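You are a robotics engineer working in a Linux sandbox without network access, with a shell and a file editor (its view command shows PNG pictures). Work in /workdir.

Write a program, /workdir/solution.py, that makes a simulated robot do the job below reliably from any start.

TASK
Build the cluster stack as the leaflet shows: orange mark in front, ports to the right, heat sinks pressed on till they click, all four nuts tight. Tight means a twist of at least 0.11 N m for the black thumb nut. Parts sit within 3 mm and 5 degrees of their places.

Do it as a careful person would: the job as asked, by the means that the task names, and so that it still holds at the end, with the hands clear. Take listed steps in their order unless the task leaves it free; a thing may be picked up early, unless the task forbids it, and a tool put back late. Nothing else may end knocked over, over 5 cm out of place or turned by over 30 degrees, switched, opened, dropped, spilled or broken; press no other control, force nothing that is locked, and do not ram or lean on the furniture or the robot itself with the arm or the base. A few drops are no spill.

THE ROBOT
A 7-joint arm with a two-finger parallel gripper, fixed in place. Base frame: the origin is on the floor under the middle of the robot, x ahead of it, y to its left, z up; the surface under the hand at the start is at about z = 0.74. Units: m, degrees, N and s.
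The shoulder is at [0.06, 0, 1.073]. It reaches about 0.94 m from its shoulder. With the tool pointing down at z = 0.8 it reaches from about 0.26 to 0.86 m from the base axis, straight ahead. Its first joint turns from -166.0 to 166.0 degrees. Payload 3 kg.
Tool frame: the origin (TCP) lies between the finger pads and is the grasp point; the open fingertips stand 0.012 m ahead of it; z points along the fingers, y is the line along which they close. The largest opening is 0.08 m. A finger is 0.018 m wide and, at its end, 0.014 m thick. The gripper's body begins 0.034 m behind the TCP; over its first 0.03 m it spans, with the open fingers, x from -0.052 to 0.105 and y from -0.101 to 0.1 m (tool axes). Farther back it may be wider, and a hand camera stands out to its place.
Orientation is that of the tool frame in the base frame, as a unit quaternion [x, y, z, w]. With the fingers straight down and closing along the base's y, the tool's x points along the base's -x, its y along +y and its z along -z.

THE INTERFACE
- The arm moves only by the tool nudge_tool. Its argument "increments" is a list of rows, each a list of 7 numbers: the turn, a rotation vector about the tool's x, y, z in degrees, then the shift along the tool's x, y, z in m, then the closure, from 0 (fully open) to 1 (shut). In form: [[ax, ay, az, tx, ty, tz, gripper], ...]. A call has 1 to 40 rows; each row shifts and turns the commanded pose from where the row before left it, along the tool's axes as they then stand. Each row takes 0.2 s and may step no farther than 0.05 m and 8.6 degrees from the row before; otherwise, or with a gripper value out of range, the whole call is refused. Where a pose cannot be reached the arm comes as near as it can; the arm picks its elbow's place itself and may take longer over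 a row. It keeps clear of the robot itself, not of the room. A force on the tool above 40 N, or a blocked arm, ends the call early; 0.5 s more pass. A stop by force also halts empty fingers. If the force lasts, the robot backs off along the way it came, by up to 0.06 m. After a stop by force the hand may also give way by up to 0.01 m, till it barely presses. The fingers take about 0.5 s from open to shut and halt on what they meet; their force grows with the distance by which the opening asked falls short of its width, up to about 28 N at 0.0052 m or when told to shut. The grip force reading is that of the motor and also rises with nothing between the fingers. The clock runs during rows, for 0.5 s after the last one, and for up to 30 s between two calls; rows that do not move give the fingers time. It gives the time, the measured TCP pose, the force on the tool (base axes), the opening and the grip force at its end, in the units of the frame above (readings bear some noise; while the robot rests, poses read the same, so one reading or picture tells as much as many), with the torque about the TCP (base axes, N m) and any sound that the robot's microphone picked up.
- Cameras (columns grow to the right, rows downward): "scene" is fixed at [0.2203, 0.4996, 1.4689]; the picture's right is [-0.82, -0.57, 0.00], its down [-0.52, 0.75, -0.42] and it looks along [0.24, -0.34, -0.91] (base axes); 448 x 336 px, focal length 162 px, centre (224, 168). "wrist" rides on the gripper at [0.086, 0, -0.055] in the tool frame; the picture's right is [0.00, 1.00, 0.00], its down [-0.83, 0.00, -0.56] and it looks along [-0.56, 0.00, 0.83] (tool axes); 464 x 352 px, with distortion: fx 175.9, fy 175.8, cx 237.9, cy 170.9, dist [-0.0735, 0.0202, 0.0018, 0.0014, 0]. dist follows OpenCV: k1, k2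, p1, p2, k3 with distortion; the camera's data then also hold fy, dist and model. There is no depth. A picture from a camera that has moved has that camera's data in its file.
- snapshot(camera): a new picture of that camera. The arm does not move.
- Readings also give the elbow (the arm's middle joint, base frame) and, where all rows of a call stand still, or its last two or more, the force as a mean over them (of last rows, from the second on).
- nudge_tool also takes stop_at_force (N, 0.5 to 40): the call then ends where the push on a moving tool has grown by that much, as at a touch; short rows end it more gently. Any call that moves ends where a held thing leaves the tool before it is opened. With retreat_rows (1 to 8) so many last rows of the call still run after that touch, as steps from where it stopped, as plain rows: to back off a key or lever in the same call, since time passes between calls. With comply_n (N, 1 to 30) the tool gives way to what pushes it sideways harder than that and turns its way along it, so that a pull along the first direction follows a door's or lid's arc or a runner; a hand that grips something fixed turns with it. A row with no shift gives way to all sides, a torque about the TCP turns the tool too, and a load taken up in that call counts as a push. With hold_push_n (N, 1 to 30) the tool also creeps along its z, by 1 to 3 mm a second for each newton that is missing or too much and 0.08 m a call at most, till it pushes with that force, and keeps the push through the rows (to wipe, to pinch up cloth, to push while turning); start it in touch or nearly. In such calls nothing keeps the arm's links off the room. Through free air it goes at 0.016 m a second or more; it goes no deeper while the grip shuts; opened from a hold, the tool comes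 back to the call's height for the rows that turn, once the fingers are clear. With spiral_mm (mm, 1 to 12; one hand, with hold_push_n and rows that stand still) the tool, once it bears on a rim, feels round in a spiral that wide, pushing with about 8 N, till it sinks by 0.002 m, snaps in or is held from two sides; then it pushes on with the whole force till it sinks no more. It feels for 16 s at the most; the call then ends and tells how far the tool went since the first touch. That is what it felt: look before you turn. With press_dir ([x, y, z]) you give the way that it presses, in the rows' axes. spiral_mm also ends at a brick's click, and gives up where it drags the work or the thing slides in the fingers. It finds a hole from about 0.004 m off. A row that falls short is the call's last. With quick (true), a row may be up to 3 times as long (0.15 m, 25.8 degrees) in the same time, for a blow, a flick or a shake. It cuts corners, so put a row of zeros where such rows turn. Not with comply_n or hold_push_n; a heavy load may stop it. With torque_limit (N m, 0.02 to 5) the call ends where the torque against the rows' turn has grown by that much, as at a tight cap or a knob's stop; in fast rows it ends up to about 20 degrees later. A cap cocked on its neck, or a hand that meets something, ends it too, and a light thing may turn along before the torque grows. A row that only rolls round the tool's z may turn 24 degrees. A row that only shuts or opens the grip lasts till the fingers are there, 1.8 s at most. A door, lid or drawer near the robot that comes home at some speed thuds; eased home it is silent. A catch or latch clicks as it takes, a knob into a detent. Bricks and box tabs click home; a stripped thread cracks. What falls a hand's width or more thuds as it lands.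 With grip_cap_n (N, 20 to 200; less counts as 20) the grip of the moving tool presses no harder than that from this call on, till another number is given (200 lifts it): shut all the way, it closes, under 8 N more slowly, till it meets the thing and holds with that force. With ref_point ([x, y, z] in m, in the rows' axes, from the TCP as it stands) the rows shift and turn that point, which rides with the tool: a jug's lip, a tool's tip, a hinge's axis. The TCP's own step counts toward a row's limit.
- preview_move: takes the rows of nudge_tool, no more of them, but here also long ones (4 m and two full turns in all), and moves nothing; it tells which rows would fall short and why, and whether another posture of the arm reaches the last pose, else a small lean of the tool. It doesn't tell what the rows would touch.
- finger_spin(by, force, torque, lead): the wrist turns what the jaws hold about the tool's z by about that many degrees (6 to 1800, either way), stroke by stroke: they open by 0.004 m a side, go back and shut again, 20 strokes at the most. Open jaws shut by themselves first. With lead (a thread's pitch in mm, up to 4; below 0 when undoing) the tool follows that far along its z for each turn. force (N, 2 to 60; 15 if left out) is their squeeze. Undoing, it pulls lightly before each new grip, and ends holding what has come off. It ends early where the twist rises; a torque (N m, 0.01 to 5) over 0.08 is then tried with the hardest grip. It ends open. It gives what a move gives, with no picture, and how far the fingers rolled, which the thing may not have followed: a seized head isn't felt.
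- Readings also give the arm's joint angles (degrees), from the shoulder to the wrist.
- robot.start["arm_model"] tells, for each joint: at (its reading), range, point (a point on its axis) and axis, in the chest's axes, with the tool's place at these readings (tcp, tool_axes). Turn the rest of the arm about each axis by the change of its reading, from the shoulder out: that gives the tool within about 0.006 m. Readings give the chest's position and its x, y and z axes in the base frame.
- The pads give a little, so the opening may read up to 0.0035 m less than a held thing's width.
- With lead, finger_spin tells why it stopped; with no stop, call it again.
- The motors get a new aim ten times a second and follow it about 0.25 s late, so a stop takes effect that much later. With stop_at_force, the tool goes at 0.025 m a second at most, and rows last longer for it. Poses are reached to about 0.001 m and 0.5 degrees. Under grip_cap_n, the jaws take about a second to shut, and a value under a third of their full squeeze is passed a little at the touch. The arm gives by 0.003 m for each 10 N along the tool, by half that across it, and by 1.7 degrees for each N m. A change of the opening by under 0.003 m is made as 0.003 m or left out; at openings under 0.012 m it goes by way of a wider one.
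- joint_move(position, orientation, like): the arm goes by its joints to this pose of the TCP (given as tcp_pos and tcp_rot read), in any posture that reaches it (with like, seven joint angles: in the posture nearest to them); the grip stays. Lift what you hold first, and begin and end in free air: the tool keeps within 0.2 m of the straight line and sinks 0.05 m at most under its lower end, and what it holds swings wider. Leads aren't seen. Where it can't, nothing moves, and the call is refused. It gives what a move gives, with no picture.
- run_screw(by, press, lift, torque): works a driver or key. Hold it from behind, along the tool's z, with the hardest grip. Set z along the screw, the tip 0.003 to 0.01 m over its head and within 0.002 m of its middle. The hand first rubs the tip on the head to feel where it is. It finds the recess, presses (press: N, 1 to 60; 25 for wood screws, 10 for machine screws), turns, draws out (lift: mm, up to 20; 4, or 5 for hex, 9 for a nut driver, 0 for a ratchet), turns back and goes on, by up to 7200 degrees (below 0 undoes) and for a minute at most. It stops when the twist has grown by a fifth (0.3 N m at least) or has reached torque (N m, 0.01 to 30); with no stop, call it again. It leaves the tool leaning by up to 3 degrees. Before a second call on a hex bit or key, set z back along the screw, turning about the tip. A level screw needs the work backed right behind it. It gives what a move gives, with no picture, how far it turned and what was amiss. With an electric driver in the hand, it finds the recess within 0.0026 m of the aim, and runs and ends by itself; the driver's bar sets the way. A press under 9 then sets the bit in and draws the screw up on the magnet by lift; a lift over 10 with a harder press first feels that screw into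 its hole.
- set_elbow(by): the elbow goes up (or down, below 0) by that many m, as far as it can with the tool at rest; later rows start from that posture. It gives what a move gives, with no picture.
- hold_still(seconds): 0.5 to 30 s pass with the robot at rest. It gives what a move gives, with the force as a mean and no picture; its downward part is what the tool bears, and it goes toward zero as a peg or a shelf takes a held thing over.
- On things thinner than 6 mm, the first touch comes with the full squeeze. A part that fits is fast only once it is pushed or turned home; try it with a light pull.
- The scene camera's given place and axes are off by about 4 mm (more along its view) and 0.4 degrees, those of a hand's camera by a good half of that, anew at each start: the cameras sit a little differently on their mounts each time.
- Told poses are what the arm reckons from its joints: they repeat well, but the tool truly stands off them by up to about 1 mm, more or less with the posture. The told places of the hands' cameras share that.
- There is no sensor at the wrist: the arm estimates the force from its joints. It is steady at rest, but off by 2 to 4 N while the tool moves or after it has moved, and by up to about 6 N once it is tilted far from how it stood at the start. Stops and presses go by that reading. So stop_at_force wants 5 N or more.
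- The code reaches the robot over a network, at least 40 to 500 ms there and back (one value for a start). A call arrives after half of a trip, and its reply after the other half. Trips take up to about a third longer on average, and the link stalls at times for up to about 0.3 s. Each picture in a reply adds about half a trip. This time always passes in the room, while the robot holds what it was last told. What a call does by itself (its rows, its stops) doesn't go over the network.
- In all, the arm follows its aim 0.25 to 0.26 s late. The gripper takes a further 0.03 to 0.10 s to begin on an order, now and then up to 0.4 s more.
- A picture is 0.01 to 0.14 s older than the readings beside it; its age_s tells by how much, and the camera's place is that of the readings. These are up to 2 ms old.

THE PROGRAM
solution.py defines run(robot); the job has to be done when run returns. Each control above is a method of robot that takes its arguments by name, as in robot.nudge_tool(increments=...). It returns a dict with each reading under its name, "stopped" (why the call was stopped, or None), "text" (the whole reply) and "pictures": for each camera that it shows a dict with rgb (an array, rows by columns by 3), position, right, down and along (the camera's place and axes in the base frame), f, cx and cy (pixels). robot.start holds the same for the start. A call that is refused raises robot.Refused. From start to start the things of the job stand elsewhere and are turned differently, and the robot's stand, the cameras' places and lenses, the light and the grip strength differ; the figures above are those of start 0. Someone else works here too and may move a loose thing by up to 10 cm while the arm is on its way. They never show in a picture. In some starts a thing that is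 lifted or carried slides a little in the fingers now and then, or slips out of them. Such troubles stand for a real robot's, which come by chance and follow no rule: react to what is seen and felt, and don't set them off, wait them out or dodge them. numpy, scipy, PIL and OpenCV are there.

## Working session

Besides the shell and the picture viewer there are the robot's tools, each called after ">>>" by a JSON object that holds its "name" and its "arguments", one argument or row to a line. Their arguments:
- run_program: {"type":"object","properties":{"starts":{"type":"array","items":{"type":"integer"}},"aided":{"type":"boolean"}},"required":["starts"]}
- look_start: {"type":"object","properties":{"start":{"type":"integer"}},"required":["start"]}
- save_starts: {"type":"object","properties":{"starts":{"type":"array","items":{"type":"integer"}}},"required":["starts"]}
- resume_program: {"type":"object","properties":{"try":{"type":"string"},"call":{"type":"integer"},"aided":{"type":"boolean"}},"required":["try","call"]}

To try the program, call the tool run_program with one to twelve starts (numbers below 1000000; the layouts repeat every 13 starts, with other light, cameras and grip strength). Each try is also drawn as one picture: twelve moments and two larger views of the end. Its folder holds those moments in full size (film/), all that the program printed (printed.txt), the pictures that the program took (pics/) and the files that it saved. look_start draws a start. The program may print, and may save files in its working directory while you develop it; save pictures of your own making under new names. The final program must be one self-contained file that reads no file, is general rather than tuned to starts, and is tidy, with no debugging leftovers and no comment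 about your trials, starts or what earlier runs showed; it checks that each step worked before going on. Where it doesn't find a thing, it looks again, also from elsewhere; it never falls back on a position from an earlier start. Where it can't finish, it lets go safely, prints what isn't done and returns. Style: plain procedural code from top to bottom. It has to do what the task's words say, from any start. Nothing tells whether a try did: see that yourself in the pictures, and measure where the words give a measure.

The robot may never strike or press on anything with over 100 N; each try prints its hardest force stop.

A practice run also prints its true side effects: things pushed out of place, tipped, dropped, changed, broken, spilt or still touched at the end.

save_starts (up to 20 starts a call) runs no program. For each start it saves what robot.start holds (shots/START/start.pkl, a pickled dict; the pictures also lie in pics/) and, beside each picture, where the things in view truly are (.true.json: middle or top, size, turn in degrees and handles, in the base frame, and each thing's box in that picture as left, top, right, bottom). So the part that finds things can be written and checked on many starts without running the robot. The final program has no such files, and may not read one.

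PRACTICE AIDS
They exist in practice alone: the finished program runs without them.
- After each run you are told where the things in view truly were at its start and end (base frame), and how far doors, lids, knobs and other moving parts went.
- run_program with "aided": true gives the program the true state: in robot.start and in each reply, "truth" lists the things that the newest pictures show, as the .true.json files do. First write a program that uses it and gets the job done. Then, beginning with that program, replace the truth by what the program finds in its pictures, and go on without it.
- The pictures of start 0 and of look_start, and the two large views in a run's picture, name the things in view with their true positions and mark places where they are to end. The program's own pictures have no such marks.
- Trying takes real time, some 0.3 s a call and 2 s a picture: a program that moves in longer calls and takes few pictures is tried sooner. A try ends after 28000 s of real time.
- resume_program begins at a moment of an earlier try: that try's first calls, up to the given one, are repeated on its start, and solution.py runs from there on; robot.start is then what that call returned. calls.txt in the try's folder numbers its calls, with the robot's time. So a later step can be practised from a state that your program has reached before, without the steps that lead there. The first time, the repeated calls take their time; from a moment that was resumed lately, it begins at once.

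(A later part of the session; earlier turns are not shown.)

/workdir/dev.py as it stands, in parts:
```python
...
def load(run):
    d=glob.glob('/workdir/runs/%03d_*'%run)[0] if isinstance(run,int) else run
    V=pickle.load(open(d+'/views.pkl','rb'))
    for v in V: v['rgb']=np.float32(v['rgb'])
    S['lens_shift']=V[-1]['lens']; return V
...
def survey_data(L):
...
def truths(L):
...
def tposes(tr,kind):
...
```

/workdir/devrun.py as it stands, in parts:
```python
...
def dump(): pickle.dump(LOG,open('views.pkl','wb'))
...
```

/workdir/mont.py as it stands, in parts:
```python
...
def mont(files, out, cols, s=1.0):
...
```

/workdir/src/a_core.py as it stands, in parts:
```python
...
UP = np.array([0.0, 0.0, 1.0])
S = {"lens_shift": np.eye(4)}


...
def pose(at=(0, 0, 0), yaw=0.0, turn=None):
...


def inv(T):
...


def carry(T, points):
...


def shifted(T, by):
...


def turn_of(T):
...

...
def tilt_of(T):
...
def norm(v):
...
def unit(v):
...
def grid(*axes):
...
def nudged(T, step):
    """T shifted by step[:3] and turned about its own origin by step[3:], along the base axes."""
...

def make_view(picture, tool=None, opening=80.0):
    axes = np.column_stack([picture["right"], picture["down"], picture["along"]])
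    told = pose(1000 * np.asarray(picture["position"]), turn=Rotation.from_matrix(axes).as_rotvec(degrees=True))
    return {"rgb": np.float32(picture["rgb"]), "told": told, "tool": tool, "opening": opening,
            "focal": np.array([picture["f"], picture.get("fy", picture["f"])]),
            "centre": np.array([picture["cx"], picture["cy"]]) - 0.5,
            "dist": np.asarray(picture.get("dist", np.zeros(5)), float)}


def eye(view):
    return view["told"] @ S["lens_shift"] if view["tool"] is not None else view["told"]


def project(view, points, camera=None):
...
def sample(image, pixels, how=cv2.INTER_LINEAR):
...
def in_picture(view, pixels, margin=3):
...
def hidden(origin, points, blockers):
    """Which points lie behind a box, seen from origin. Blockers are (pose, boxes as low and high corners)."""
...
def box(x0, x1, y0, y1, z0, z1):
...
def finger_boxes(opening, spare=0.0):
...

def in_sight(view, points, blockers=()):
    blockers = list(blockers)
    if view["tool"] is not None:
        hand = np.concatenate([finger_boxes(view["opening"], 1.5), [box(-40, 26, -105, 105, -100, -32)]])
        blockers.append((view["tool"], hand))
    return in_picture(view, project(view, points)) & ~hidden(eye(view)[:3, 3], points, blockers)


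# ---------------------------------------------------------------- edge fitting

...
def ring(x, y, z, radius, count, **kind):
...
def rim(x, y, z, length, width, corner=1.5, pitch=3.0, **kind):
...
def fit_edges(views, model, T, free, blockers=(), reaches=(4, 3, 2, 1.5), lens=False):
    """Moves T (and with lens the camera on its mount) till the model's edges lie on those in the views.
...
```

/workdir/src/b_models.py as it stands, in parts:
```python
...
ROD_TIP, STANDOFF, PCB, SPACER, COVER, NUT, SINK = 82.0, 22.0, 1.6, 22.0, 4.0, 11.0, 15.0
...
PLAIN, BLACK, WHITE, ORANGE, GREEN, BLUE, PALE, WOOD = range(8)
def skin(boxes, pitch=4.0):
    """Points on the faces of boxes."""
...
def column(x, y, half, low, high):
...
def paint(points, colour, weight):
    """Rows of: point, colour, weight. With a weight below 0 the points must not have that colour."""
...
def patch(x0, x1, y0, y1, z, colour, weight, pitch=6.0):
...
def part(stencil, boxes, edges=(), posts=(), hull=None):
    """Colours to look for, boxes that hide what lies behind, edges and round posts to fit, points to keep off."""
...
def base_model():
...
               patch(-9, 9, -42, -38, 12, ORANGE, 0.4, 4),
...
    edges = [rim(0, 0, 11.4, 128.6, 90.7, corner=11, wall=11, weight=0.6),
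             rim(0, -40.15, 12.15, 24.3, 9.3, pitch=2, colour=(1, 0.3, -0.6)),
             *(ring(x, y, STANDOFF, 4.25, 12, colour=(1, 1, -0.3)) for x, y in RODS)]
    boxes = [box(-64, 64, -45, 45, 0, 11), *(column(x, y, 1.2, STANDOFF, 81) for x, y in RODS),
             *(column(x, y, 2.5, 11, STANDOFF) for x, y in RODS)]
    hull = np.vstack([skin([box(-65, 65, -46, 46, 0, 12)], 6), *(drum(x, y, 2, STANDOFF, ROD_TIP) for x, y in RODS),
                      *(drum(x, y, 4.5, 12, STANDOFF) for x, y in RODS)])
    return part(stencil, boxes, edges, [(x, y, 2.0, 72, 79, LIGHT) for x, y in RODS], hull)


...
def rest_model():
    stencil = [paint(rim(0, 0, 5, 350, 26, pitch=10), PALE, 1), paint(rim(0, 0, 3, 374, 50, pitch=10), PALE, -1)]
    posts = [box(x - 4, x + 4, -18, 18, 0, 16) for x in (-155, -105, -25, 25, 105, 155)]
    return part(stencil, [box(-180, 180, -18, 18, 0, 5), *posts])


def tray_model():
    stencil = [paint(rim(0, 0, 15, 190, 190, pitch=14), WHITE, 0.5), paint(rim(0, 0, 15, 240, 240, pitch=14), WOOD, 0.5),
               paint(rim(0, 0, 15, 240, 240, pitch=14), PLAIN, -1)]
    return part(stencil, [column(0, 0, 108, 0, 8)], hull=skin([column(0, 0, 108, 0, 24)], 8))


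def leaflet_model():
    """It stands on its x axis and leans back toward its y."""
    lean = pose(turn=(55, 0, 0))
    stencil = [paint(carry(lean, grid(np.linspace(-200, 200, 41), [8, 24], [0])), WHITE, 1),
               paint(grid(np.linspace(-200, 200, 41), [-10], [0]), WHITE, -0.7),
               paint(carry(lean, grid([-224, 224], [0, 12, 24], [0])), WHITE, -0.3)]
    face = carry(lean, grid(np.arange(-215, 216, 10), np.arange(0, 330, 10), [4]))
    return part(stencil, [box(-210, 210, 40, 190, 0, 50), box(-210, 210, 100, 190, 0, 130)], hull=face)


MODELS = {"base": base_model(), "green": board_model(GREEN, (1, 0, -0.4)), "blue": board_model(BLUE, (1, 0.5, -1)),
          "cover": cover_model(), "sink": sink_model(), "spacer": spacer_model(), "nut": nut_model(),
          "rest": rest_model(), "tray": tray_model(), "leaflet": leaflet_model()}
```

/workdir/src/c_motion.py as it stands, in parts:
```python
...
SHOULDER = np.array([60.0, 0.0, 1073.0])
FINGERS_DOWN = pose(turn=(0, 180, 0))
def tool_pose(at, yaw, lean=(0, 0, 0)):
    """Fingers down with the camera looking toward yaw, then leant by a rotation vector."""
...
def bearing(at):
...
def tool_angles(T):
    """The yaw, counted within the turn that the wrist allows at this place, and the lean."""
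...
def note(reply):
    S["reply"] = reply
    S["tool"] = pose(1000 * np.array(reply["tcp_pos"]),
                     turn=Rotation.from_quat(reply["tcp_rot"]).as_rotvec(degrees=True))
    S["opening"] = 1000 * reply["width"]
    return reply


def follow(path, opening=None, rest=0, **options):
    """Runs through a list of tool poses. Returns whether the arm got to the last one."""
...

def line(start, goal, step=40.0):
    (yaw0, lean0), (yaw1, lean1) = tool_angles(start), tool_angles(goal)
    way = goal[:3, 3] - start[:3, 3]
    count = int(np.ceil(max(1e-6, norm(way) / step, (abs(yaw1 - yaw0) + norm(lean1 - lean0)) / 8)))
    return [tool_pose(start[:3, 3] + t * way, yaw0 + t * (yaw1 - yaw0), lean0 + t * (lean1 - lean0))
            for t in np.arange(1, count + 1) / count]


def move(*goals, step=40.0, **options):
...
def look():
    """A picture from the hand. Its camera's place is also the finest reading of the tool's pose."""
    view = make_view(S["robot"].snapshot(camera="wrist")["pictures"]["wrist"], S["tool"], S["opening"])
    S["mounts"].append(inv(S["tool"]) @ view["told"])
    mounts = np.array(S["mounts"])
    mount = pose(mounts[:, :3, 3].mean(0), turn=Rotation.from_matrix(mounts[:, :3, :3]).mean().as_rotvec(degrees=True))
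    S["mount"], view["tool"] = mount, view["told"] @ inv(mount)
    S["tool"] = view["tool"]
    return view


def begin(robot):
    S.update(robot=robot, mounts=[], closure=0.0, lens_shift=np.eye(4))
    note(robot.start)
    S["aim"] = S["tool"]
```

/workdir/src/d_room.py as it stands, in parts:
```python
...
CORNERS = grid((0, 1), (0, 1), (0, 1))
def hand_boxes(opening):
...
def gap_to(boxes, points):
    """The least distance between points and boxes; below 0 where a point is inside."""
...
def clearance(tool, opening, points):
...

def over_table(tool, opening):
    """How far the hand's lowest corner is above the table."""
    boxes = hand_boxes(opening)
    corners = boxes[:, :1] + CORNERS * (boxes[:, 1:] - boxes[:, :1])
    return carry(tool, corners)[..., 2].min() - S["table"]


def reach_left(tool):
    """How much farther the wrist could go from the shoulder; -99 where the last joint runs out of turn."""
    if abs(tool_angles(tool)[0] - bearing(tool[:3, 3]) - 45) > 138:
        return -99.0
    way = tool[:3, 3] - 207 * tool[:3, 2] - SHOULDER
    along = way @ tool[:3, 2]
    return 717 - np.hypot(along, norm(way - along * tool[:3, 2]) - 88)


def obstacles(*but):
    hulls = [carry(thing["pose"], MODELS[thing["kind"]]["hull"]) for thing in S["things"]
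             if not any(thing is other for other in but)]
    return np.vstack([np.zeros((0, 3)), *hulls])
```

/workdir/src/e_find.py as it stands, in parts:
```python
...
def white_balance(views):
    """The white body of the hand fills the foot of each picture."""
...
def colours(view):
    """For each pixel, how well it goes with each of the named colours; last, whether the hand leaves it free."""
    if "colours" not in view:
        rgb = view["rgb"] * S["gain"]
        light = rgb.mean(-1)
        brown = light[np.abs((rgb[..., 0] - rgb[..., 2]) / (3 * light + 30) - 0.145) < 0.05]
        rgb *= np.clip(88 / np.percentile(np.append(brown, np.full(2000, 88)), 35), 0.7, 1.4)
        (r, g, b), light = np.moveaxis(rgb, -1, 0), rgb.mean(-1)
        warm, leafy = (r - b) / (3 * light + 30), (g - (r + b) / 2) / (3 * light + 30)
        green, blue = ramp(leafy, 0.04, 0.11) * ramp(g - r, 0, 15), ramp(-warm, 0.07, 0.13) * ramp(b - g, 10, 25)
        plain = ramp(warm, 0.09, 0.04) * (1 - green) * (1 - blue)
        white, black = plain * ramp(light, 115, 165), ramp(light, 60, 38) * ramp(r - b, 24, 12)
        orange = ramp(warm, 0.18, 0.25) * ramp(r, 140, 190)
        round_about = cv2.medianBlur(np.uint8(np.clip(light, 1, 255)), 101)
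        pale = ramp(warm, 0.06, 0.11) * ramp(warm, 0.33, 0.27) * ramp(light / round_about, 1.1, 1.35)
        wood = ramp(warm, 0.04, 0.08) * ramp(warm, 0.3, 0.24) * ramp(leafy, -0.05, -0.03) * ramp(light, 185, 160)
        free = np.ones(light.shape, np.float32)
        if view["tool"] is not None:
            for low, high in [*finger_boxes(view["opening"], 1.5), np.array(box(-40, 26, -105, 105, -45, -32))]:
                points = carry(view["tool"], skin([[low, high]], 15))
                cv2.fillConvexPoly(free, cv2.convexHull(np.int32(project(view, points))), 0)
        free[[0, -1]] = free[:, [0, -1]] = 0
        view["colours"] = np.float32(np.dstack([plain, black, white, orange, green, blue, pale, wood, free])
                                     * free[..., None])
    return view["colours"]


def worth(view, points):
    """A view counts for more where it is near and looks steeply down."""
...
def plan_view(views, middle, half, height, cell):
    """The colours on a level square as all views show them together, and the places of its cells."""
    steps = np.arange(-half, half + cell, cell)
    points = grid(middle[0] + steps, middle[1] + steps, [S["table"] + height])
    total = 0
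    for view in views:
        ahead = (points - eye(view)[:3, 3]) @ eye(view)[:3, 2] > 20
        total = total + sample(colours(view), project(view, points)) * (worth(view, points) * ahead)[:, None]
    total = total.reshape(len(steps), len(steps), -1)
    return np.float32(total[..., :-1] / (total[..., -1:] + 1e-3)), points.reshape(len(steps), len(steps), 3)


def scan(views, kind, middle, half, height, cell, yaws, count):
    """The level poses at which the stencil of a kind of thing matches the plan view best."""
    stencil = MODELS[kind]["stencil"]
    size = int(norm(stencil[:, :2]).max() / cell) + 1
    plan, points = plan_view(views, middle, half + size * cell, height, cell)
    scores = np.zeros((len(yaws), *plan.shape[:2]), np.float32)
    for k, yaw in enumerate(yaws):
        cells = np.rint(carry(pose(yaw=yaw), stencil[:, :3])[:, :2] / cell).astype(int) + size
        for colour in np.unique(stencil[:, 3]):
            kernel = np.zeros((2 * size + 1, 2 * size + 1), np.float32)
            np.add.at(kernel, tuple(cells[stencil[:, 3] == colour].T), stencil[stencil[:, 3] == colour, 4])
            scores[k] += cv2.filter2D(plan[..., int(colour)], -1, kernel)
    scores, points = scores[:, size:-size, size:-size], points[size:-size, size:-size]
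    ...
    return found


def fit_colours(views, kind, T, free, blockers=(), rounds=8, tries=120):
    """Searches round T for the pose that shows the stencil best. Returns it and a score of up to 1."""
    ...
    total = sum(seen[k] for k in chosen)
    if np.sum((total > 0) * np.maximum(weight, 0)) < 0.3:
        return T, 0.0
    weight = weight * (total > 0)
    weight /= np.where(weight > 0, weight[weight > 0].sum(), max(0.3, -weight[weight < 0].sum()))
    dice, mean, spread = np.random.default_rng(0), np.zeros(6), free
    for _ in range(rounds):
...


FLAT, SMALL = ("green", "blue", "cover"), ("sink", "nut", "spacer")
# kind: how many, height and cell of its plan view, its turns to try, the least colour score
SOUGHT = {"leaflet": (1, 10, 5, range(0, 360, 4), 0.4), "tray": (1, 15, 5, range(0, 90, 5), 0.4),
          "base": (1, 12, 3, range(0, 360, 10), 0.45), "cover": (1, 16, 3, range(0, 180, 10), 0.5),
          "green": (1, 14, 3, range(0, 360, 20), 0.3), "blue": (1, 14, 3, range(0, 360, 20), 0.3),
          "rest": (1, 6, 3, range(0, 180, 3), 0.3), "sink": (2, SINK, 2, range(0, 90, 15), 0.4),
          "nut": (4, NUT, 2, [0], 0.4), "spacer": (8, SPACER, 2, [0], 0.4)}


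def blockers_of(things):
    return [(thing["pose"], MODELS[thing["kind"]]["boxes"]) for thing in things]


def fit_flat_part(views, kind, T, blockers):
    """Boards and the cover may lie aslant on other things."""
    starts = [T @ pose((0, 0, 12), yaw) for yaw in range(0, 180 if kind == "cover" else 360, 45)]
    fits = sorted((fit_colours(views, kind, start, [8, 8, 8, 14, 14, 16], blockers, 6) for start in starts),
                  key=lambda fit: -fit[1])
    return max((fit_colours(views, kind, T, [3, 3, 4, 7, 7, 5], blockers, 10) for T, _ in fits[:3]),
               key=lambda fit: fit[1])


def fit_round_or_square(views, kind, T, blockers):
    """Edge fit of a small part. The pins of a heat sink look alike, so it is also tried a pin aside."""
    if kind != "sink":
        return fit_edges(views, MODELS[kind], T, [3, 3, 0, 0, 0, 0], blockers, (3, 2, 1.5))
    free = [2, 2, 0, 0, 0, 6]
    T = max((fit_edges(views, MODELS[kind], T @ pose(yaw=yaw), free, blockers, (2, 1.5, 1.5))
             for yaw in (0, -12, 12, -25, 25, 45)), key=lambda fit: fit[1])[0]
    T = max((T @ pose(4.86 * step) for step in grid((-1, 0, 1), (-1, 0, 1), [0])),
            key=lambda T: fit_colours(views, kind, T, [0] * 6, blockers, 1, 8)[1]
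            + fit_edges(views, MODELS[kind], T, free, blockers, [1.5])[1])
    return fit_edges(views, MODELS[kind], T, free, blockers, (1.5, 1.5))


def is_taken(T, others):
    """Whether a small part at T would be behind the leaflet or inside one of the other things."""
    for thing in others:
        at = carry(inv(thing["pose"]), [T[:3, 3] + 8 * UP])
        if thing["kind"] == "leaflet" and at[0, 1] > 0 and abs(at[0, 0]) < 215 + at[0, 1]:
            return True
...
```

```bash
cd /workdir
python3 - <<'E'
s=open('src/a_core.py').read()
s=s.replace('''"tool": tool, "opening": opening,
''','''"tool": tool, "opening": opening, "held": [],
''')
s=s.replace('''def make_view(picture, tool=None, opening=80.0):''','''def make_view(picture, tool, opening):''')
s=s.replace('''    return view["told"] @ S["lens_shift"] if view["tool"] is not None else view["told"]
''','''    return view["told"] @ S["lens_shift"]
''')
i=s.index('def in_sight'); j=s.index('# ---------------------------------------------------------------- edge fitting')
s=s[:i]+'''def in_the_way(view):
    """The hand and what it holds, as blockers."""
    hand = np.concatenate([finger_boxes(view["opening"], 1.5), [box(-40, 26, -105, 105, -45, -32)]])
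    return [(view["tool"], hand), *view["held"]]


def in_sight(view, points, blockers=()):
    blockers = [*blockers, *in_the_way(view)]
    return in_picture(view, project(view, points)) & ~hidden(eye(view)[:3, 3], points, blockers)


'''+s[j:]
s=s.replace('''S = {"lens_shift": np.eye(4)}
''','''S = {}  # what the robot knows: its own state, the camera's calibration and the map of things


class Mishap(Exception):
    """A step did not work out."""


def need(condition, complaint):
    if not condition:
        raise Mishap(complaint)
''')
open('src/a_core.py','w').write(s)

s=open('src/b_models.py').read()
s=s.replace('''    posts = [box(x - 4, x + 4, -18, 18, 0, 16) for x in (-155, -105, -25, 25, 105, 155)]
    return part(stencil, [box(-180, 180, -18, 18, 0, 5), *posts])''','''    return part(stencil, [box(-180, 180, -18, 18, 0, 5)], hull=skin([box(-182, 182, -18, 18, 0, 16)]))''')
s=s.replace('''paint(rim(0, 0, 15, 190, 190, pitch=14), WHITE, 0.5)''','''paint(rim(0, 0, 15, 190, 190, pitch=14), PLAIN, 0.5)''')
s=s.replace('''    stencil = [paint(rim(0, 0, 12, 122, 84, corner=14, pitch=7), PLAIN, 0.4),
               patch(51, 56, -30, 30, 12, PLAIN, 0.1), patch(-56, -51, -30, 30, 12, PLAIN, 0.1),
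               patch(-9, 9, -42, -38, 12, ORANGE, 0.4, 4),
               paint(rim(0, 0, 8, 144, 106, pitch=8), PLAIN, -0.7), paint(rim(0, -43, 12, 36, 18), ORANGE, -0.3)]''',
'''    plate = rim(0, 0, 12, 120, 82, corner=14, pitch=7)
    stencil = [paint(plate, PLAIN, 0.55), patch(-9, 9, -42, -38, 12, ORANGE, 0.45, 4), paint(plate, WOOD, -0.25),
               paint(rim(0, 0, 8, 144, 106, pitch=8), PLAIN, -0.55), paint(rim(0, -43, 12, 36, 18), ORANGE, -0.2)]''')
open('src/b_models.py','w').write(s)

s=open('src/e_find.py').read()
s=s.replace('''        if view["tool"] is not None:
            for low, high in [*finger_boxes(view["opening"], 1.5), np.array(box(-40, 26, -105, 105, -45, -32))]:
                points = carry(view["tool"], skin([[low, high]], 15))
                cv2.fillConvexPoly(free, cv2.convexHull(np.int32(project(view, points))), 0)
''','''        for T, boxes in in_the_way(view):
            for corners in boxes:
                cv2.fillConvexPoly(free, cv2.convexHull(np.int32(project(view, carry(T, skin([corners], 15))))), 0)
''')
s=s.replace("    return np.float32(total","    return np.float32(total")
i=s.index("FLAT, SMALL =")
s=s[:i]+'''FLAT, SMALL = ("green", "blue", "cover"), ("sink", "nut", "spacer")
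# For each kind: how many there are, the height and cell of its plan view, the turns to try, the least score.
SOUGHT = {"leaflet": (1, 10, 5, range(0, 360, 4), 0.4), "tray": (1, 15, 5, range(0, 90, 5), 0.5),
          "base": (1, 12, 3, range(0, 360, 10), 0.4), "rest": (1, 6, 3, range(0, 180, 3), 0.35),
          "green": (1, 14, 3, range(0, 360, 20), 0.4), "blue": (1, 14, 3, range(0, 360, 20), 0.4),
          "cover": (1, 16, 3, range(0, 180, 10), 0.55), "sink": (2, SINK, 2, range(0, 90, 15), 0.4),
          "nut": (4, NUT, 2, [0], 0.4), "spacer": (8, SPACER, 2, [0], 0.4)}


def blockers_of(things, spare=0.0):
    return [(thing["pose"], MODELS[thing["kind"]]["boxes"] + [[-spare], [spare]]) for thing in things]


def best_views(views, at, count=4):
    return sorted(views, key=lambda view: -worth(view, at) * in_sight(view, [at])[0])[:count]


def fit_flat_part(views, kind, T, blockers):
    """Boards and the cover may lie aslant on other things. Returns the pose, colour score and edge support."""
    starts = [T @ pose((0, 0, 12), yaw) for yaw in range(0, 180 if kind == "cover" else 360, 45)]
    rough = sorted((fit_colours(views, kind, start, [8, 8, 8, 14, 14, 16], blockers, 6) for start in starts),
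                   key=lambda fit: -fit[1])
    fits, near = [], best_views(views, T[:3, 3])
    for T, _ in rough[:3]:
        T, score = fit_colours(views, kind, T, [3, 3, 4, 7, 7, 5], blockers, 10)
        T, support = fit_edges(near, MODELS[kind], T, [4, 4, 4, 6, 6, 4], blockers, (5, 4, 3, 2, 1.5))
        fits.append((T, score, support))
    return max(fits, key=lambda fit: fit[1] + fit[2])


def fit_small_part(views, kind, T, blockers):
    """The pins of a heat sink look alike, so it is also tried turned and a pin aside."""
    if kind != "sink":
        return fit_edges(views, MODELS[kind], T, [3, 3, 0, 0, 0, 0], blockers, (3, 2, 1.5))
    free = [2, 2, 0, 0, 0, 6]
    T = max((fit_edges(views, MODELS[kind], T @ pose(yaw=yaw), free, blockers, (2, 1.5, 1.5))
             for yaw in (0, -12, 12, -25, 25, 45)), key=lambda fit: fit[1])[0]
    T = max((T @ pose(4.86 * step) for step in grid((-1, 0, 1), (-1, 0, 1), [0])),
            key=lambda T: fit_edges(views, MODELS[kind], T, free, blockers, [1.5])[1]
            + colour_score(views, kind, T, blockers))
    return fit_edges(views, MODELS[kind], T, free, blockers, (1.5, 1.5))


def colour_score(views, kind, T, blockers):
    return fit_colours(views, kind, T, np.zeros(6), blockers, 1, 8)[1]


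def is_taken(at, others):
    """Whether this place lies behind the leaflet or inside one of the other things."""
    for thing in others:
        local = carry(inv(thing["pose"]), [at])
        if thing["kind"] == "leaflet" and local[0, 1] > 0 and abs(local[0, 0]) < 215 + local[0, 1]:
            return True
        if thing["kind"] != "tray" and gap_to(MODELS[thing["kind"]]["boxes"], local) < 3:
            return True
    return False


def wood_round(views, at):
    points = ring(*at[:2], S["table"], 32, 24)[:, :3]
    total = sum(sample(colours(view), project(view, points)) * worth(view, points)[:, None] for view in views)
    return total[:, WOOD].sum() / (total[:, -1].sum() + 1e-6)


def detect(views, kind, middle, half, others):
    """The things of a kind that the views show within a square, the clearest first."""
    count, height, cell, yaws, least = SOUGHT[kind]
    found = []
    for T in scan(views, kind, middle, half, height, cell, yaws, 2 * count + 4):
        at = T[:3, 3] + 8 * UP
        if is_taken(at, [thing for thing in others + found if kind in SMALL or thing["kind"] == "leaflet"]):
            continue
        near = blockers_of([thing for thing in others if norm(thing["pose"][:3, 3] - at) < 260], 1.5)
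        if kind in FLAT:
            T, score, support = fit_flat_part(views, kind, T, near)
        else:
            T, score = fit_colours(views, kind, T, [cell, cell, 0, 0, 0, yaws[1] if yaws[-1] else 0], near)
            support = 0.0
        if score < least:
            continue
        if kind in SMALL:
            T, support = fit_small_part(best_views(views, at), kind, T, near)
            if support < 0.55 or score + 2 * support < 1.95 or wood_round(views, at) < 0.2:
                continue
        found.append({"kind": kind, "pose": T, "score": score + support, "failures": 0})
        if count == 1 and score > 0.75:
            break
    return sorted(found, key=lambda thing: -thing["score"])
'''
open('src/e_find.py','w').write(s)

s=open('src/c_motion.py').read()
s=s.replace('''    S["tool"] = view["tool"]
    return view
''','''    S["tool"], S["view"] = view["tool"], view
    view["held"] = held_blockers(view["tool"])
    return view


def held_blockers(tool):
    held = S["held"]
    return [(tool @ held["grip"], MODELS[held["kind"]]["boxes"] + [[-3.5], [3.5]])] if held else []


def settle(goal, within, tries=7):
    """Corrects the aim till the tool is at the goal. The arm skips tiny steps, so each goes by way of a rise."""
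    for attempt in range(tries):
        view = look()
        miss = np.array([*(goal[:3, 3] - S["tool"][:3, 3]), *turn_of(goal @ inv(S["tool"]))])
        if (norm(miss[:2]) < within and abs(miss[2]) < 0.9 and norm(miss[3:]) < 0.5) or attempt == tries - 1:
            return view
        need(norm(miss[:3]) < 15 and norm(miss[3:]) < 6, "the arm does not get where it is sent")
        aim = nudged(S["aim"], miss * (0.7 if attempt else 1))
        need(follow([shifted(aim, 2.5 * UP), aim]), "the arm was stopped")


def push(way, step, force=7):
    """Moves straight on till something resists. Returns how much of the way is left."""
    start = S["tool"][:3, 3]
    if move(shifted(S["aim"], way), step=step, stop_at_force=force):
        return 0.0
    return max(0.0, norm(way) - (S["tool"][:3, 3] - start) @ unit(way))


def set_fingers(opening):
    follow([S["aim"]], opening=opening)
''')
i=s.index('def begin(')
s=s[:i].rstrip()+'\n'
s=s.replace('''    S["opening"] = 1000 * reply["width"]
''','''    S["opening"] = 1000 * reply["width"]
''')
open('src/c_motion.py','w').write(s)

s=open('src/d_room.py').read()
i=s.index('def obstacles(')
s=s[:i]+'''def stack_things():
    base = S["base"]
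    return [base, *({"kind": kind, "pose": base["pose"] @ seat} for kind, seat in S["stack"])] if base else []


def everything(but=None):
    return [thing for thing in S["loose"] + stack_things() if thing is not but]


def hull_of(things):
    return np.vstack([np.zeros((0, 3)), *(carry(thing["pose"], MODELS[thing["kind"]]["hull"]) for thing in things)])


def room(tool, points):
    """The least gap round the hand and what it holds."""
    gap = min(clearance(tool, S["opening"], points), over_table(tool, S["opening"]))
    for T, boxes in held_blockers(tool):
        near = points[norm(points - T[:3, 3]) < 90]
        gap = min(gap, gap_to(boxes, carry(inv(T), near)), carry(T, corners_of(boxes))[..., 2].min() - S["table"])
    return gap


def outward(at):
    return unit(np.array([at[0] - SHOULDER[0], at[1] - SHOULDER[1], 0.0]))


def go(goal):
    """Rises as far as it must, crosses over and comes straight down to the goal."""
    points, start = hull_of(everything()), S["aim"]
    for back, height in itertools.product((0, 80, 200), np.arange(max(start[2, 3], goal[2, 3]), 1110, 15)):
        first, last = (shifted(T, (height - T[2, 3]) * UP) for T in (start, goal))
        inner = [shifted(T, -back * outward(T[:3, 3])) for T in (first, last)] if back else []
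        corners = [first, *inner, last]
        across = (T for a, b in zip(corners, corners[1:]) for T in [a, *line(a, b, 12, 4)])
        if all(room(T, points) > 10 and reach_left(T, 170) > -1 for T in across):
            break
    else:
        raise Mishap("there is no clear way")
    path = [start]
    for corner in [*corners, goal]:
        if not np.allclose(corner, path[-1], atol=1e-3):
            path += [*line(path[-1], corner, 25 if S["held"] else 40), corner]
    need(len(path) == 1 or follow(path[1:-1]), "the arm was stopped on its way")


def viewpoint(target, radius, turn, height):
    """A clear pose, about height above the target and turned by turn, from which the camera sees round it."""
    things, out = everything(), outward(target)
    points, sights = hull_of(things), ring(*target, radius, 12)[:, :3]
    blockers = blockers_of([thing for thing in things if 50 < norm(thing["pose"][:2, 3] - target[:2]) < 200])
    choices = sorted(grid((0, 20, 40, 65, 100), (0, 30, 60, 100, 150), (0, 14, 28), (0, 35)), key=lambda c: c.sum())
    for share in (0.8, 0.4):
        for rise, back, lean, beyond in choices:
            T = tool_pose(target + (height + rise) * UP - back * out, bearing(target) + turn, lean * np.cross(out, UP))
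            T = T @ pose((-beyond, 0, 0))
            view = dict(S["view"], tool=T, told=T @ S["mount"], held=held_blockers(T), opening=S["opening"])
            if reach_left(T) > 6 and in_sight(view, sights, blockers).mean() > share and room(T, points) > 14:
                return T
    return None


def look_round(target, radius, height, turns=(-65, 20, 105)):
    """Pictures of a place from several sides, beginning on the side that the hand is nearest to."""
    now = tool_angles(S["aim"])[0] - bearing(S["aim"][:3, 3])
    views = []
    for turn in turns if abs(turns[0] - now) < abs(turns[-1] - now) else turns[::-1]:
        T = viewpoint(target, radius, turn, height)
        if T is not None:
            go(T)
            views.append(look())
    need(views, "there is no place to look from")
    return views
'''
s=s.replace('''def over_table(tool, opening):
    """How far the hand's lowest corner is above the table."""
    boxes = hand_boxes(opening)
    corners = boxes[:, :1] + CORNERS * (boxes[:, 1:] - boxes[:, :1])
    return carry(tool, corners)[..., 2].min() - S["table"]
''','''def corners_of(boxes):
    return boxes[:, :1] + CORNERS * (boxes[:, 1:] - boxes[:, :1])


def over_table(tool, opening):
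    """How far the hand's lowest corner is above the table."""
    return carry(tool, corners_of(hand_boxes(opening)))[..., 2].min() - S["table"]
''')
s=s.replace("def reach_left(tool):","def reach_left(tool, turn=138):").replace("- 45) > 138:","- 45) > turn:")
open('src/d_room.py','w').write(s)
s=open('src/c_motion.py').read()
s=s.replace("def line(start, goal, step=40.0):","def line(start, goal, step=40.0, turn=8.0):").replace("norm(lean1 - lean0)) / 8)))","norm(lean1 - lean0)) / turn)))")
open('src/c_motion.py','w').write(s)
s=open('dev.py').read()
s=s.replace("    for v in V: v['rgb']=np.float32(v['rgb'])","    for v in V: v['rgb']=np.float32(v['rgb']); v.setdefault('held',[])")
open('dev.py','w').write(s)
E
cat > src/f_plan.py <<'E'


# ---------------------------------------------------------------- planning grasps

# Ways to grip a part: the point that comes between the pads, how far ahead of the TCP it may lie, the turns of the
# hand, the part's width there, and what that way costs.
PORTS = (37.5, 0, PCB + 9)
BOARD_GRIPS = [(PORTS, (7.5, 9), (90, 270), 21, 0), (PORTS, (7.5, 9), (0, 180), 30, 2),
               *(((x, 0, 0.8), (8, 10.5), (0, 180), 58, 4) for x in (-20, 10))]
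GRIPS = {"green": BOARD_GRIPS, "blue": BOARD_GRIPS,
         "cover": [((x, 0, 2), (6.5, 9, 10.9), (0, 180), 58, abs(x) / 8) for x in (0, -14, 14, -28, 28)],
         "sink": [((0, 0, 12), (8.7,), (0, 90, 180, 270), 27, 0)],
         "spacer": [((0, 0, 17.5), (7.5,), range(0, 360, 10), 12, 0)],
         "nut": [((0, 0, 7), (8,), range(0, 360, 10), 18, 0)]}
LOOKS_ALIKE = {"green": [0], "blue": [0], "cover": [0, 180], "sink": [0, 90, 180, 270],
               "spacer": range(0, 360, 10), "nut": range(0, 360, 10)}
LET_GO_ABOVE = {"green": 0, "blue": 0, "cover": 0, "sink": 0, "spacer": 5, "nut": 0}


def grasps_of(kind):
    """Each grasp has the tool's pose on the part and the part's pose in the hand once the fingers have shut."""
    rolls = (0, -7, 7, -13, 13) if kind in FLAT else [0]
    skews = (0, -12, 12, -22, 22) if kind == "cover" else [0]
    for point, leads, yaws, width, cost in GRIPS[kind]:
        pitches = (0, -8, 8, -16, 16, -24, 24, -32, 32)
        for lead, yaw, pitch, roll, skew in itertools.product(leads, yaws, pitches, rolls, skews):
            thin = width > 50
            lead -= thin * width / 2 * abs(np.sin(np.radians(roll)))
            hand = pose(turn=(0, pitch, 0)) @ pose((0, 0, -lead))
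            rolled = pose(turn=(roll, 0, 0)) @ hand
            spread = width / np.cos(np.radians(skew)) + 18 * abs(np.tan(np.radians(skew))) + 0.15 * abs(roll)
            yield {"tool": pose(point, yaw + skew) @ FINGERS_DOWN @ rolled,
                   "grip": inv(pose(point, yaw) @ FINGERS_DOWN @ (rolled if thin else hand)),
                   "width": width, "opening": min(spread + 9, 80), "pitch": pitch, "square": roll == skew == 0,
                   "cost": cost + abs(lead - leads[0]) / 4 + (abs(pitch) + 2 * abs(roll) + abs(skew)) / 8}


def wrist_cost(tool):
    return abs(tool_angles(tool)[0] - bearing(tool[:3, 3]) - 25) / 90 + max(0, 20 - reach_left(tool)) / 5


def approach_gap(tool, opening, points):
    return min(clearance(tool @ pose((0, 0, -back)), opening, points) for back in (0, 10, 20, 32))


def placement(kind, grip, width, seat):
    """The tool's pose that has the held part on its seat with the most room for the hand, or None."""
    points, best, most = hull_of(everything()), None, -99
    points = points[norm(points - S["base"]["pose"][:3, 3]) < 330]
    for yaw in LOOKS_ALIKE[kind]:
        tool = S["base"]["pose"] @ seat @ pose((0, 0, LET_GO_ABOVE[kind]), yaw) @ inv(grip)
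        if reach_left(tool) > 3:
            gap = clearance(tool, width + 6, points)
            if gap > -0.5 and 2 * min(gap, 5) - wrist_cost(tool) > most:
                best, most = tool, 2 * min(gap, 5) - wrist_cost(tool)
    return best


def plan_grasp(thing, seat):
    """The best clear grasp; if it can, one from which the part can go straight onto its seat."""
    kind, T = thing["kind"], thing["pose"]
    points = hull_of(everything(but=thing))
    points, own, options = points[norm(points - T[:3, 3]) < 330], hull_of([thing]), []
    for grasp in grasps_of(kind):
        tool = T @ grasp["tool"]
        if tilt_of(tool) < 42 and reach_left(tool) > 2 and over_table(tool, grasp["opening"]) > 0.8:
            options.append(dict(grasp, tool=tool, cost=grasp["cost"] + wrist_cost(tool) + tilt_of(tool) / 20))
    best, least, fits = None, 99, {}
    for grasp in sorted(options, key=lambda grasp: grasp["cost"]):
        if grasp["cost"] > least:
            break
        gap = approach_gap(grasp["tool"], grasp["opening"], points)
        if gap < 1.2 or clearance(grasp["tool"], grasp["opening"], own) < 1:
            continue
        grasp["direct"] = seat is not None and grasp["square"] and abs(grasp["pitch"]) <= (0 if kind == "nut" else 16)
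        if grasp["direct"]:
            key = grasp["pitch"] if kind in SMALL else grasp["grip"].tobytes()
            if key not in fits:
                fits[key] = placement(kind, grasp["grip"], grasp["width"], seat) is not None
            grasp["direct"] = fits[key]
        cost = grasp["cost"] + 2 * max(0, 5 - gap) + 7 * (not grasp["direct"])
        if cost < least:
            best, least = dict(grasp, gap=gap), cost
    return best
E
cat > q.py <<'E'
from dev import *
import sys
S['table']=740
for L in map(int,sys.argv[1:]):
    V,tr,B=survey_data(L); tr=truths(L); white_balance(V[:5]); b=bearing(B[:3,3]); t0=time.time()
    S.update(base={'kind':'base','pose':B},loose=[],stack=[],held=None)
    mid=[v for v in V if v['tag'] in('mid','over')]; out='L%d'%L
    for k in ('leaflet','cover','green','blue','rest','sink','nut','spacer','tray'):
        F=detect(mid,k,[60+660*np.cos(np.radians(b)),660*np.sin(np.radians(b))],450,everything()); TT=tposes(tr,{'leaflet':'x','tray':'grey tray','rest':'board rest'}.get(k,k)); out+=' |'+k
        for f in (F if k in SMALL else F[:1]):
            d=[norm(f['pose'][:2,3]-X[:2,3]) for X in TT]; out+=' %.0f'%(100*f['score'])+('(%.0f)'%min(d) if d and min(d)>3.5 else '')
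        S['loose']+=F[:SOUGHT[k][0]]
    pickle.dump({k:S[k] for k in('base','loose')},open('v/map%d.pkl'%L,'wb'))
    print(out,'%.0fs'%(time.time()-t0),flush=True)
E
(python3 q.py 0 1 2 3 4 5 6 > o1.txt &  python3 q.py 7 8 9 10 11 12 > o2.txt; wait); cat o1.txt o2.txt
```

```text
L0 |leaflet 84 |cover 193 |green 192 |blue 172 |rest 74 |sink 191 164 |nut 195 194 194 192 |spacer 188 188 187 187 185 180 175 166 |tray 71(6) 13s
L1 |leaflet 75 |cover 185 |green 182 |blue 192 |rest 84 |sink 191 186 |nut 150 141 138 136 |spacer 192 189 183 181 179 178 172 166 |tray 70(7) 12s
L2 |leaflet 81 |cover 191 |green 187 |blue 167 |rest 71(4) |sink 172 144 |nut 160 153 133 |spacer 187 185 182 182 179 178 174 168 |tray 62(9) 17s
L3 |leaflet 83 |cover 191 |green 182(4) |blue 190 |rest 79(4) |sink 184 155 |nut 175 163 155 130 |spacer 189 184 179 176 175 170 169 169 |tray 76(5) 12s
L4 |leaflet 68 |cover 195 |green 184 |blue 177 |rest 67 |sink 163 148(6) |nut 194(139) 158 153 130(229) |spacer 188 187 186 186 182 181 178 176 |tray 55(357) 10s
L5 |leaflet 75 |cover 187 |green 185 |blue 182 |rest 66(6) |sink 187 162 |nut 173 170 158 |spacer 189 187 186 186 180 173 168 157 |tray 79 11s
L6 |leaflet 74 |cover 189 |green 174(4) |blue 176 |rest 71 |sink |nut 178 174 166 |spacer 185 184 183 182 182 181 180 176 148(111) |tray 57(497) 9s
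L7 |leaflet 55 |cover 191 |green 165(5) |blue 122(29) |rest 81(5) |sink 151 |nut 195 194 192 190 124(336) |spacer 190 189 188 186 185 180 180 166 |tray 57(461) 14s
L8 |leaflet 83 |cover 192 |green 166 |blue 174 |rest 79(4) |sink 185 163 |nut 178 167 164 148 |spacer 183 183 181 179 177 174 171 170 152 |tray 79 11s
L9 |leaflet 81 |cover 194 |green 189 |blue 185 |rest 58(58) |sink 188 186 |nut 159 156 144 |spacer 192 190 189 185 181 179 178 176 |tray 73(7) 15s
L10 |leaflet 68 |cover 188 |green 122(8) |blue 173(4) |rest 64(4) |sink 148 |nut 192 186 177 163 |spacer 181 180 179 179 178 178 175 151 |tray 84 13s
L11 |leaflet 77 |cover 191 |green 178(5) |blue 160 |rest 77(5) |sink 184 166 |nut 181 163 159 138 |spacer 187 183 183 182 180 178 176 176 |tray 77(11) 11s
L12 |leaflet 82 |cover 194 |green 157(4) |blue 177 |rest 77(8) |sink 181 |nut 183 178 154 146 |spacer 190 186 178 178 178 171 170 168 |tray 61(5) 10s
```

```bash
cd /workdir; cat >> dev.py <<'E'
def mosaic(V,mid,half,z,cell):
    st=np.arange(half,-half,-cell); g=grid(mid[0]+st,mid[1]+st,[z]); A=0;W=1e-9
    for v in V:
        px=project(v,g); w=(worth(v,g)*sample(colours(v),px)[:,-1]*((g-eye(v)[:3,3])@eye(v)[:3,2]>20))[:,None]**2
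        A=A+sample(v['rgb'],px)*w; W=W+w
    return np.uint8((A/W).reshape(len(st),len(st),3)[:,:,::-1]).copy()
def drawmap(V,things,mid,half=450,cell=2,z=750):
    im=mosaic(V,mid,half,z,cell)
    for t in things:
        h=carry(t['pose'],MODELS[t['kind']]['hull']); h=h[h[:,2]<790]
        c=cv2.convexHull(np.int32(np.c_[mid[1]+half-h[:,1],mid[0]+half-h[:,0]]/cell)); cv2.polylines(im,[c],True,(255,0,255),1)
    return im
E
cat > q.py <<'E'
from dev import *
S['table']=740; ims=[]
for L in (4,6,7):
    V,tr,B=survey_data(L); white_balance(V[:5]); b=bearing(B[:3,3]); S.update(pickle.load(open('v/map%d.pkl'%L,'rb')),stack=[])
    ims.append(drawmap([v for v in V if v['tag'] in('mid','over')],everything(),[60+720*np.cos(np.radians(b)),720*np.sin(np.radians(b))],500))
mont.mont(ims,'v/a.png',3,1)
E
python3 q.py
```

```text
(no output)
```

View /workdir/v/a.png

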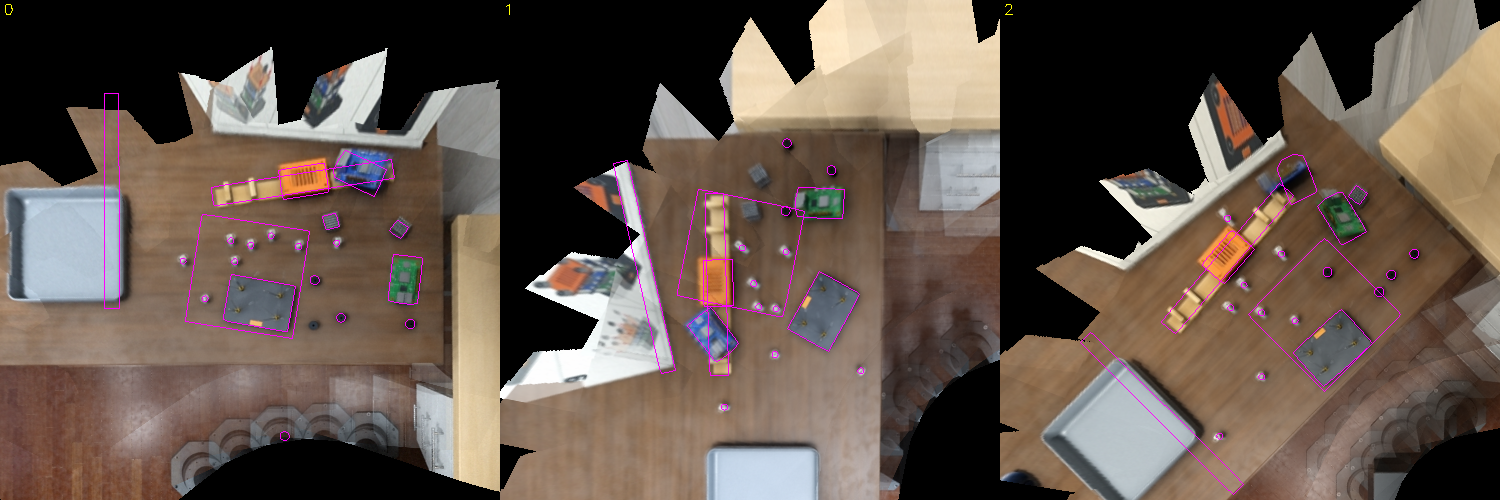

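```bash
cd /workdir; python3 - <<'E'
s=open('src/b_models.py').read()
i=s.index("    stencil = [paint(rim(0, 0, 15, 190"); j=s.index("    return part(stencil, [column(0, 0, 108")
s=s[:i]+'''    inside, outside = rim(0, 0, 15, 190, 190, pitch=14), rim(0, 0, 15, 240, 240, pitch=14)
    stencil = [paint(inside, WHITE, 0.5), paint(inside, PLAIN, 0.5), paint(outside, PLAIN, -1)]
'''+s[j:]
i=s.index("    stencil = [paint(carry(lean, grid(np.linspace(-200"); j=s.index("    face = carry(lean")
s=s[:i]+'''    along = np.linspace(-200, 200, 31)
    stencil = [paint(carry(lean, grid(along, [8, 20], [0])), WHITE, 0.6), paint(grid(along, [-10], [0]), WHITE, -0.7),
               paint(carry(lean, grid(along, [110, 220], [0])), PLAIN, 0.4),
               paint(carry(lean, grid([-224, 224], [0, 12, 24], [0])), WHITE, -0.3)]
'''+s[j:]
open('src/b_models.py','w').write(s)
s=open('src/e_find.py').read()
s=s.replace('''    stencil = MODELS[kind]["stencil"]
    size =''','''    stencil = MODELS[kind]["stencil"]
    stencil = stencil[stencil[:, 2] < 30]
    size =''')
s=s.replace('''    if np.sum((total > 0) * np.maximum(weight, 0)) < 0.3:
        return T, 0.0
    weight = weight * (total > 0)
    weight /= np.where(weight > 0, weight[weight > 0].sum(), max(0.3, -weight[weight < 0].sum()))
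''','''    weight = weight * (total > 0)
    weight /= np.maximum(0.7, np.where(weight > 0, weight[weight > 0].sum(), -weight[weight < 0].sum()))
''')
s=s.replace('"tray": (1, 15, 5, range(0, 90, 5), 0.5)','"tray": (1, 15, 5, range(0, 90, 5), 0.6)')
open('src/e_find.py','w').write(s)
E
cat > q.py <<'E'
from dev import *
S['table']=740; ims=[]
for L in range(13):
    V,tr,B=survey_data(L); tr=truths(L); white_balance(V[:5]); b=bearing(B[:3,3]); S.update(pickle.load(open('v/map%d.pkl'%L,'rb')),stack=[])
    mid=[v for v in V if v['tag'] in('mid','over')]; out='L%d'%L
    for k in('nut','sink'):
      for T in tposes(tr,k):
        if min([norm(t['pose'][:2,3]-T[:2,3]) for t in S['loose'] if t['kind']==k]+[99])>8:
            bl=blockers_of([t for t in everything() if t['kind'] not in('tray','leaflet')],1.5); F,sc=fit_colours(mid,k,T,[2,2,0,0,0,0],bl)
            out+=' |%s sc %.2f sup %.2f wood %.2f tk %d'%(k,sc,fit_small_part(best_views(mid,T[:3,3]),k,F,bl)[1],wood_round(mid,T[:3,3]),is_taken(T[:3,3]+8*UP,everything()))
    lens=S['lens_shift']; S['lens_shift']=np.eye(4); F=detect(V[:5],'leaflet',B[:2,3],600,[]); S['lens_shift']=lens
    G=detect(V[:5]+mid,'leaflet',B[:2,3],600,[]); C=[t for t in S['loose'] if t['kind']=='cover'][0]['pose']
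    print(out,'| leaflet',['%.2f'%f['score'] for f in F],['%.2f'%f['score'] for f in G],(F[0]['pose']-G[0]['pose'])[:2,3],(inv(G[0]['pose'])@C)[:2,3],'tray',['%.2f(%.0f)'%(f['score'],min([999]+[norm(X[:2,3]-f['pose'][:2,3]) for X in tposes(tr,'grey tray')])) for f in detect(V[:5]+mid,'tray',B[:2,3],600,G[:1])])
E
python3 q.py
```

```text
L0 | leaflet ['0.71', '0.44'] ['0.87'] [8.9  3.26] [ 52.11 -91.22] tray ['0.67(6)']
L1 | leaflet ['0.86'] ['0.77'] [2.39 8.6 ] [ 90.32 -66.12] tray ['0.62(7)']
L2 |nut sc 0.59 sup 0.61 wood 0.96 tk 0 | leaflet ['0.86'] ['0.86'] [ 4.   -4.48] [ 67.45 -49.48] tray []
L3 | leaflet ['0.80'] ['0.73', '0.49', '0.47'] [ -7.82 -30.31] [144.05 -90.91] tray ['0.66(4)']
L4 |nut sc 0.41 sup 0.94 wood 0.87 tk 0 | leaflet ['0.77'] ['0.54', '0.49', '0.45'] [-5.35 -7.11] [-16.96 -88.78] tray ['0.60(6)']
L5 |nut sc 0.43 sup 0.80 wood 0.73 tk 0 | leaflet ['0.73', '0.43'] ['0.77'] [-42.33  42.13] [ 10.5  -85.26] tray ['0.74(2)']
L6 |nut sc 0.00 sup 0.00 wood 0.63 tk 0 |sink sc 0.62 sup 0.68 wood 0.90 tk 0 |sink sc 0.65 sup 0.63 wood 0.89 tk 0 | leaflet ['0.87'] ['0.82'] [-29.83  -7.01] [ -65.81 -126.51] tray ['0.72(3)']
L7 |sink sc 0.11 sup 0.42 wood 0.65 tk 0 | leaflet ['0.88'] ['0.74', '0.48'] [ 10.06 -12.16] [ -15.23 -115.83] tray ['0.74(4)']
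L8 | leaflet ['0.87'] ['0.82'] [11.84 -7.85] [ 55.3  -92.94] tray ['0.78(1)']
L9 |nut sc 0.55 sup 0.89 wood 0.84 tk 0 | leaflet ['0.84'] ['0.76'] [10.4   1.81] [ -82.39 -114.4 ] tray ['0.63(7)']
L10 |sink sc 0.57 sup 0.59 wood 0.80 tk 0 | leaflet ['0.67', '0.54'] ['0.76'] [5.84 1.28] [-90.9  -76.31] tray ['0.79(4)']
L11 | leaflet ['0.86'] ['0.84'] [ 0.75 -1.66] [ 99.44 -83.17] tray ['0.67(10)']
L12 |sink sc 0.58 sup 0.40 wood 0.66 tk 0 | leaflet ['0.89'] ['0.82'] [5.87 0.71] [ 61.85 -69.76] tray ['0.63(23)']
```

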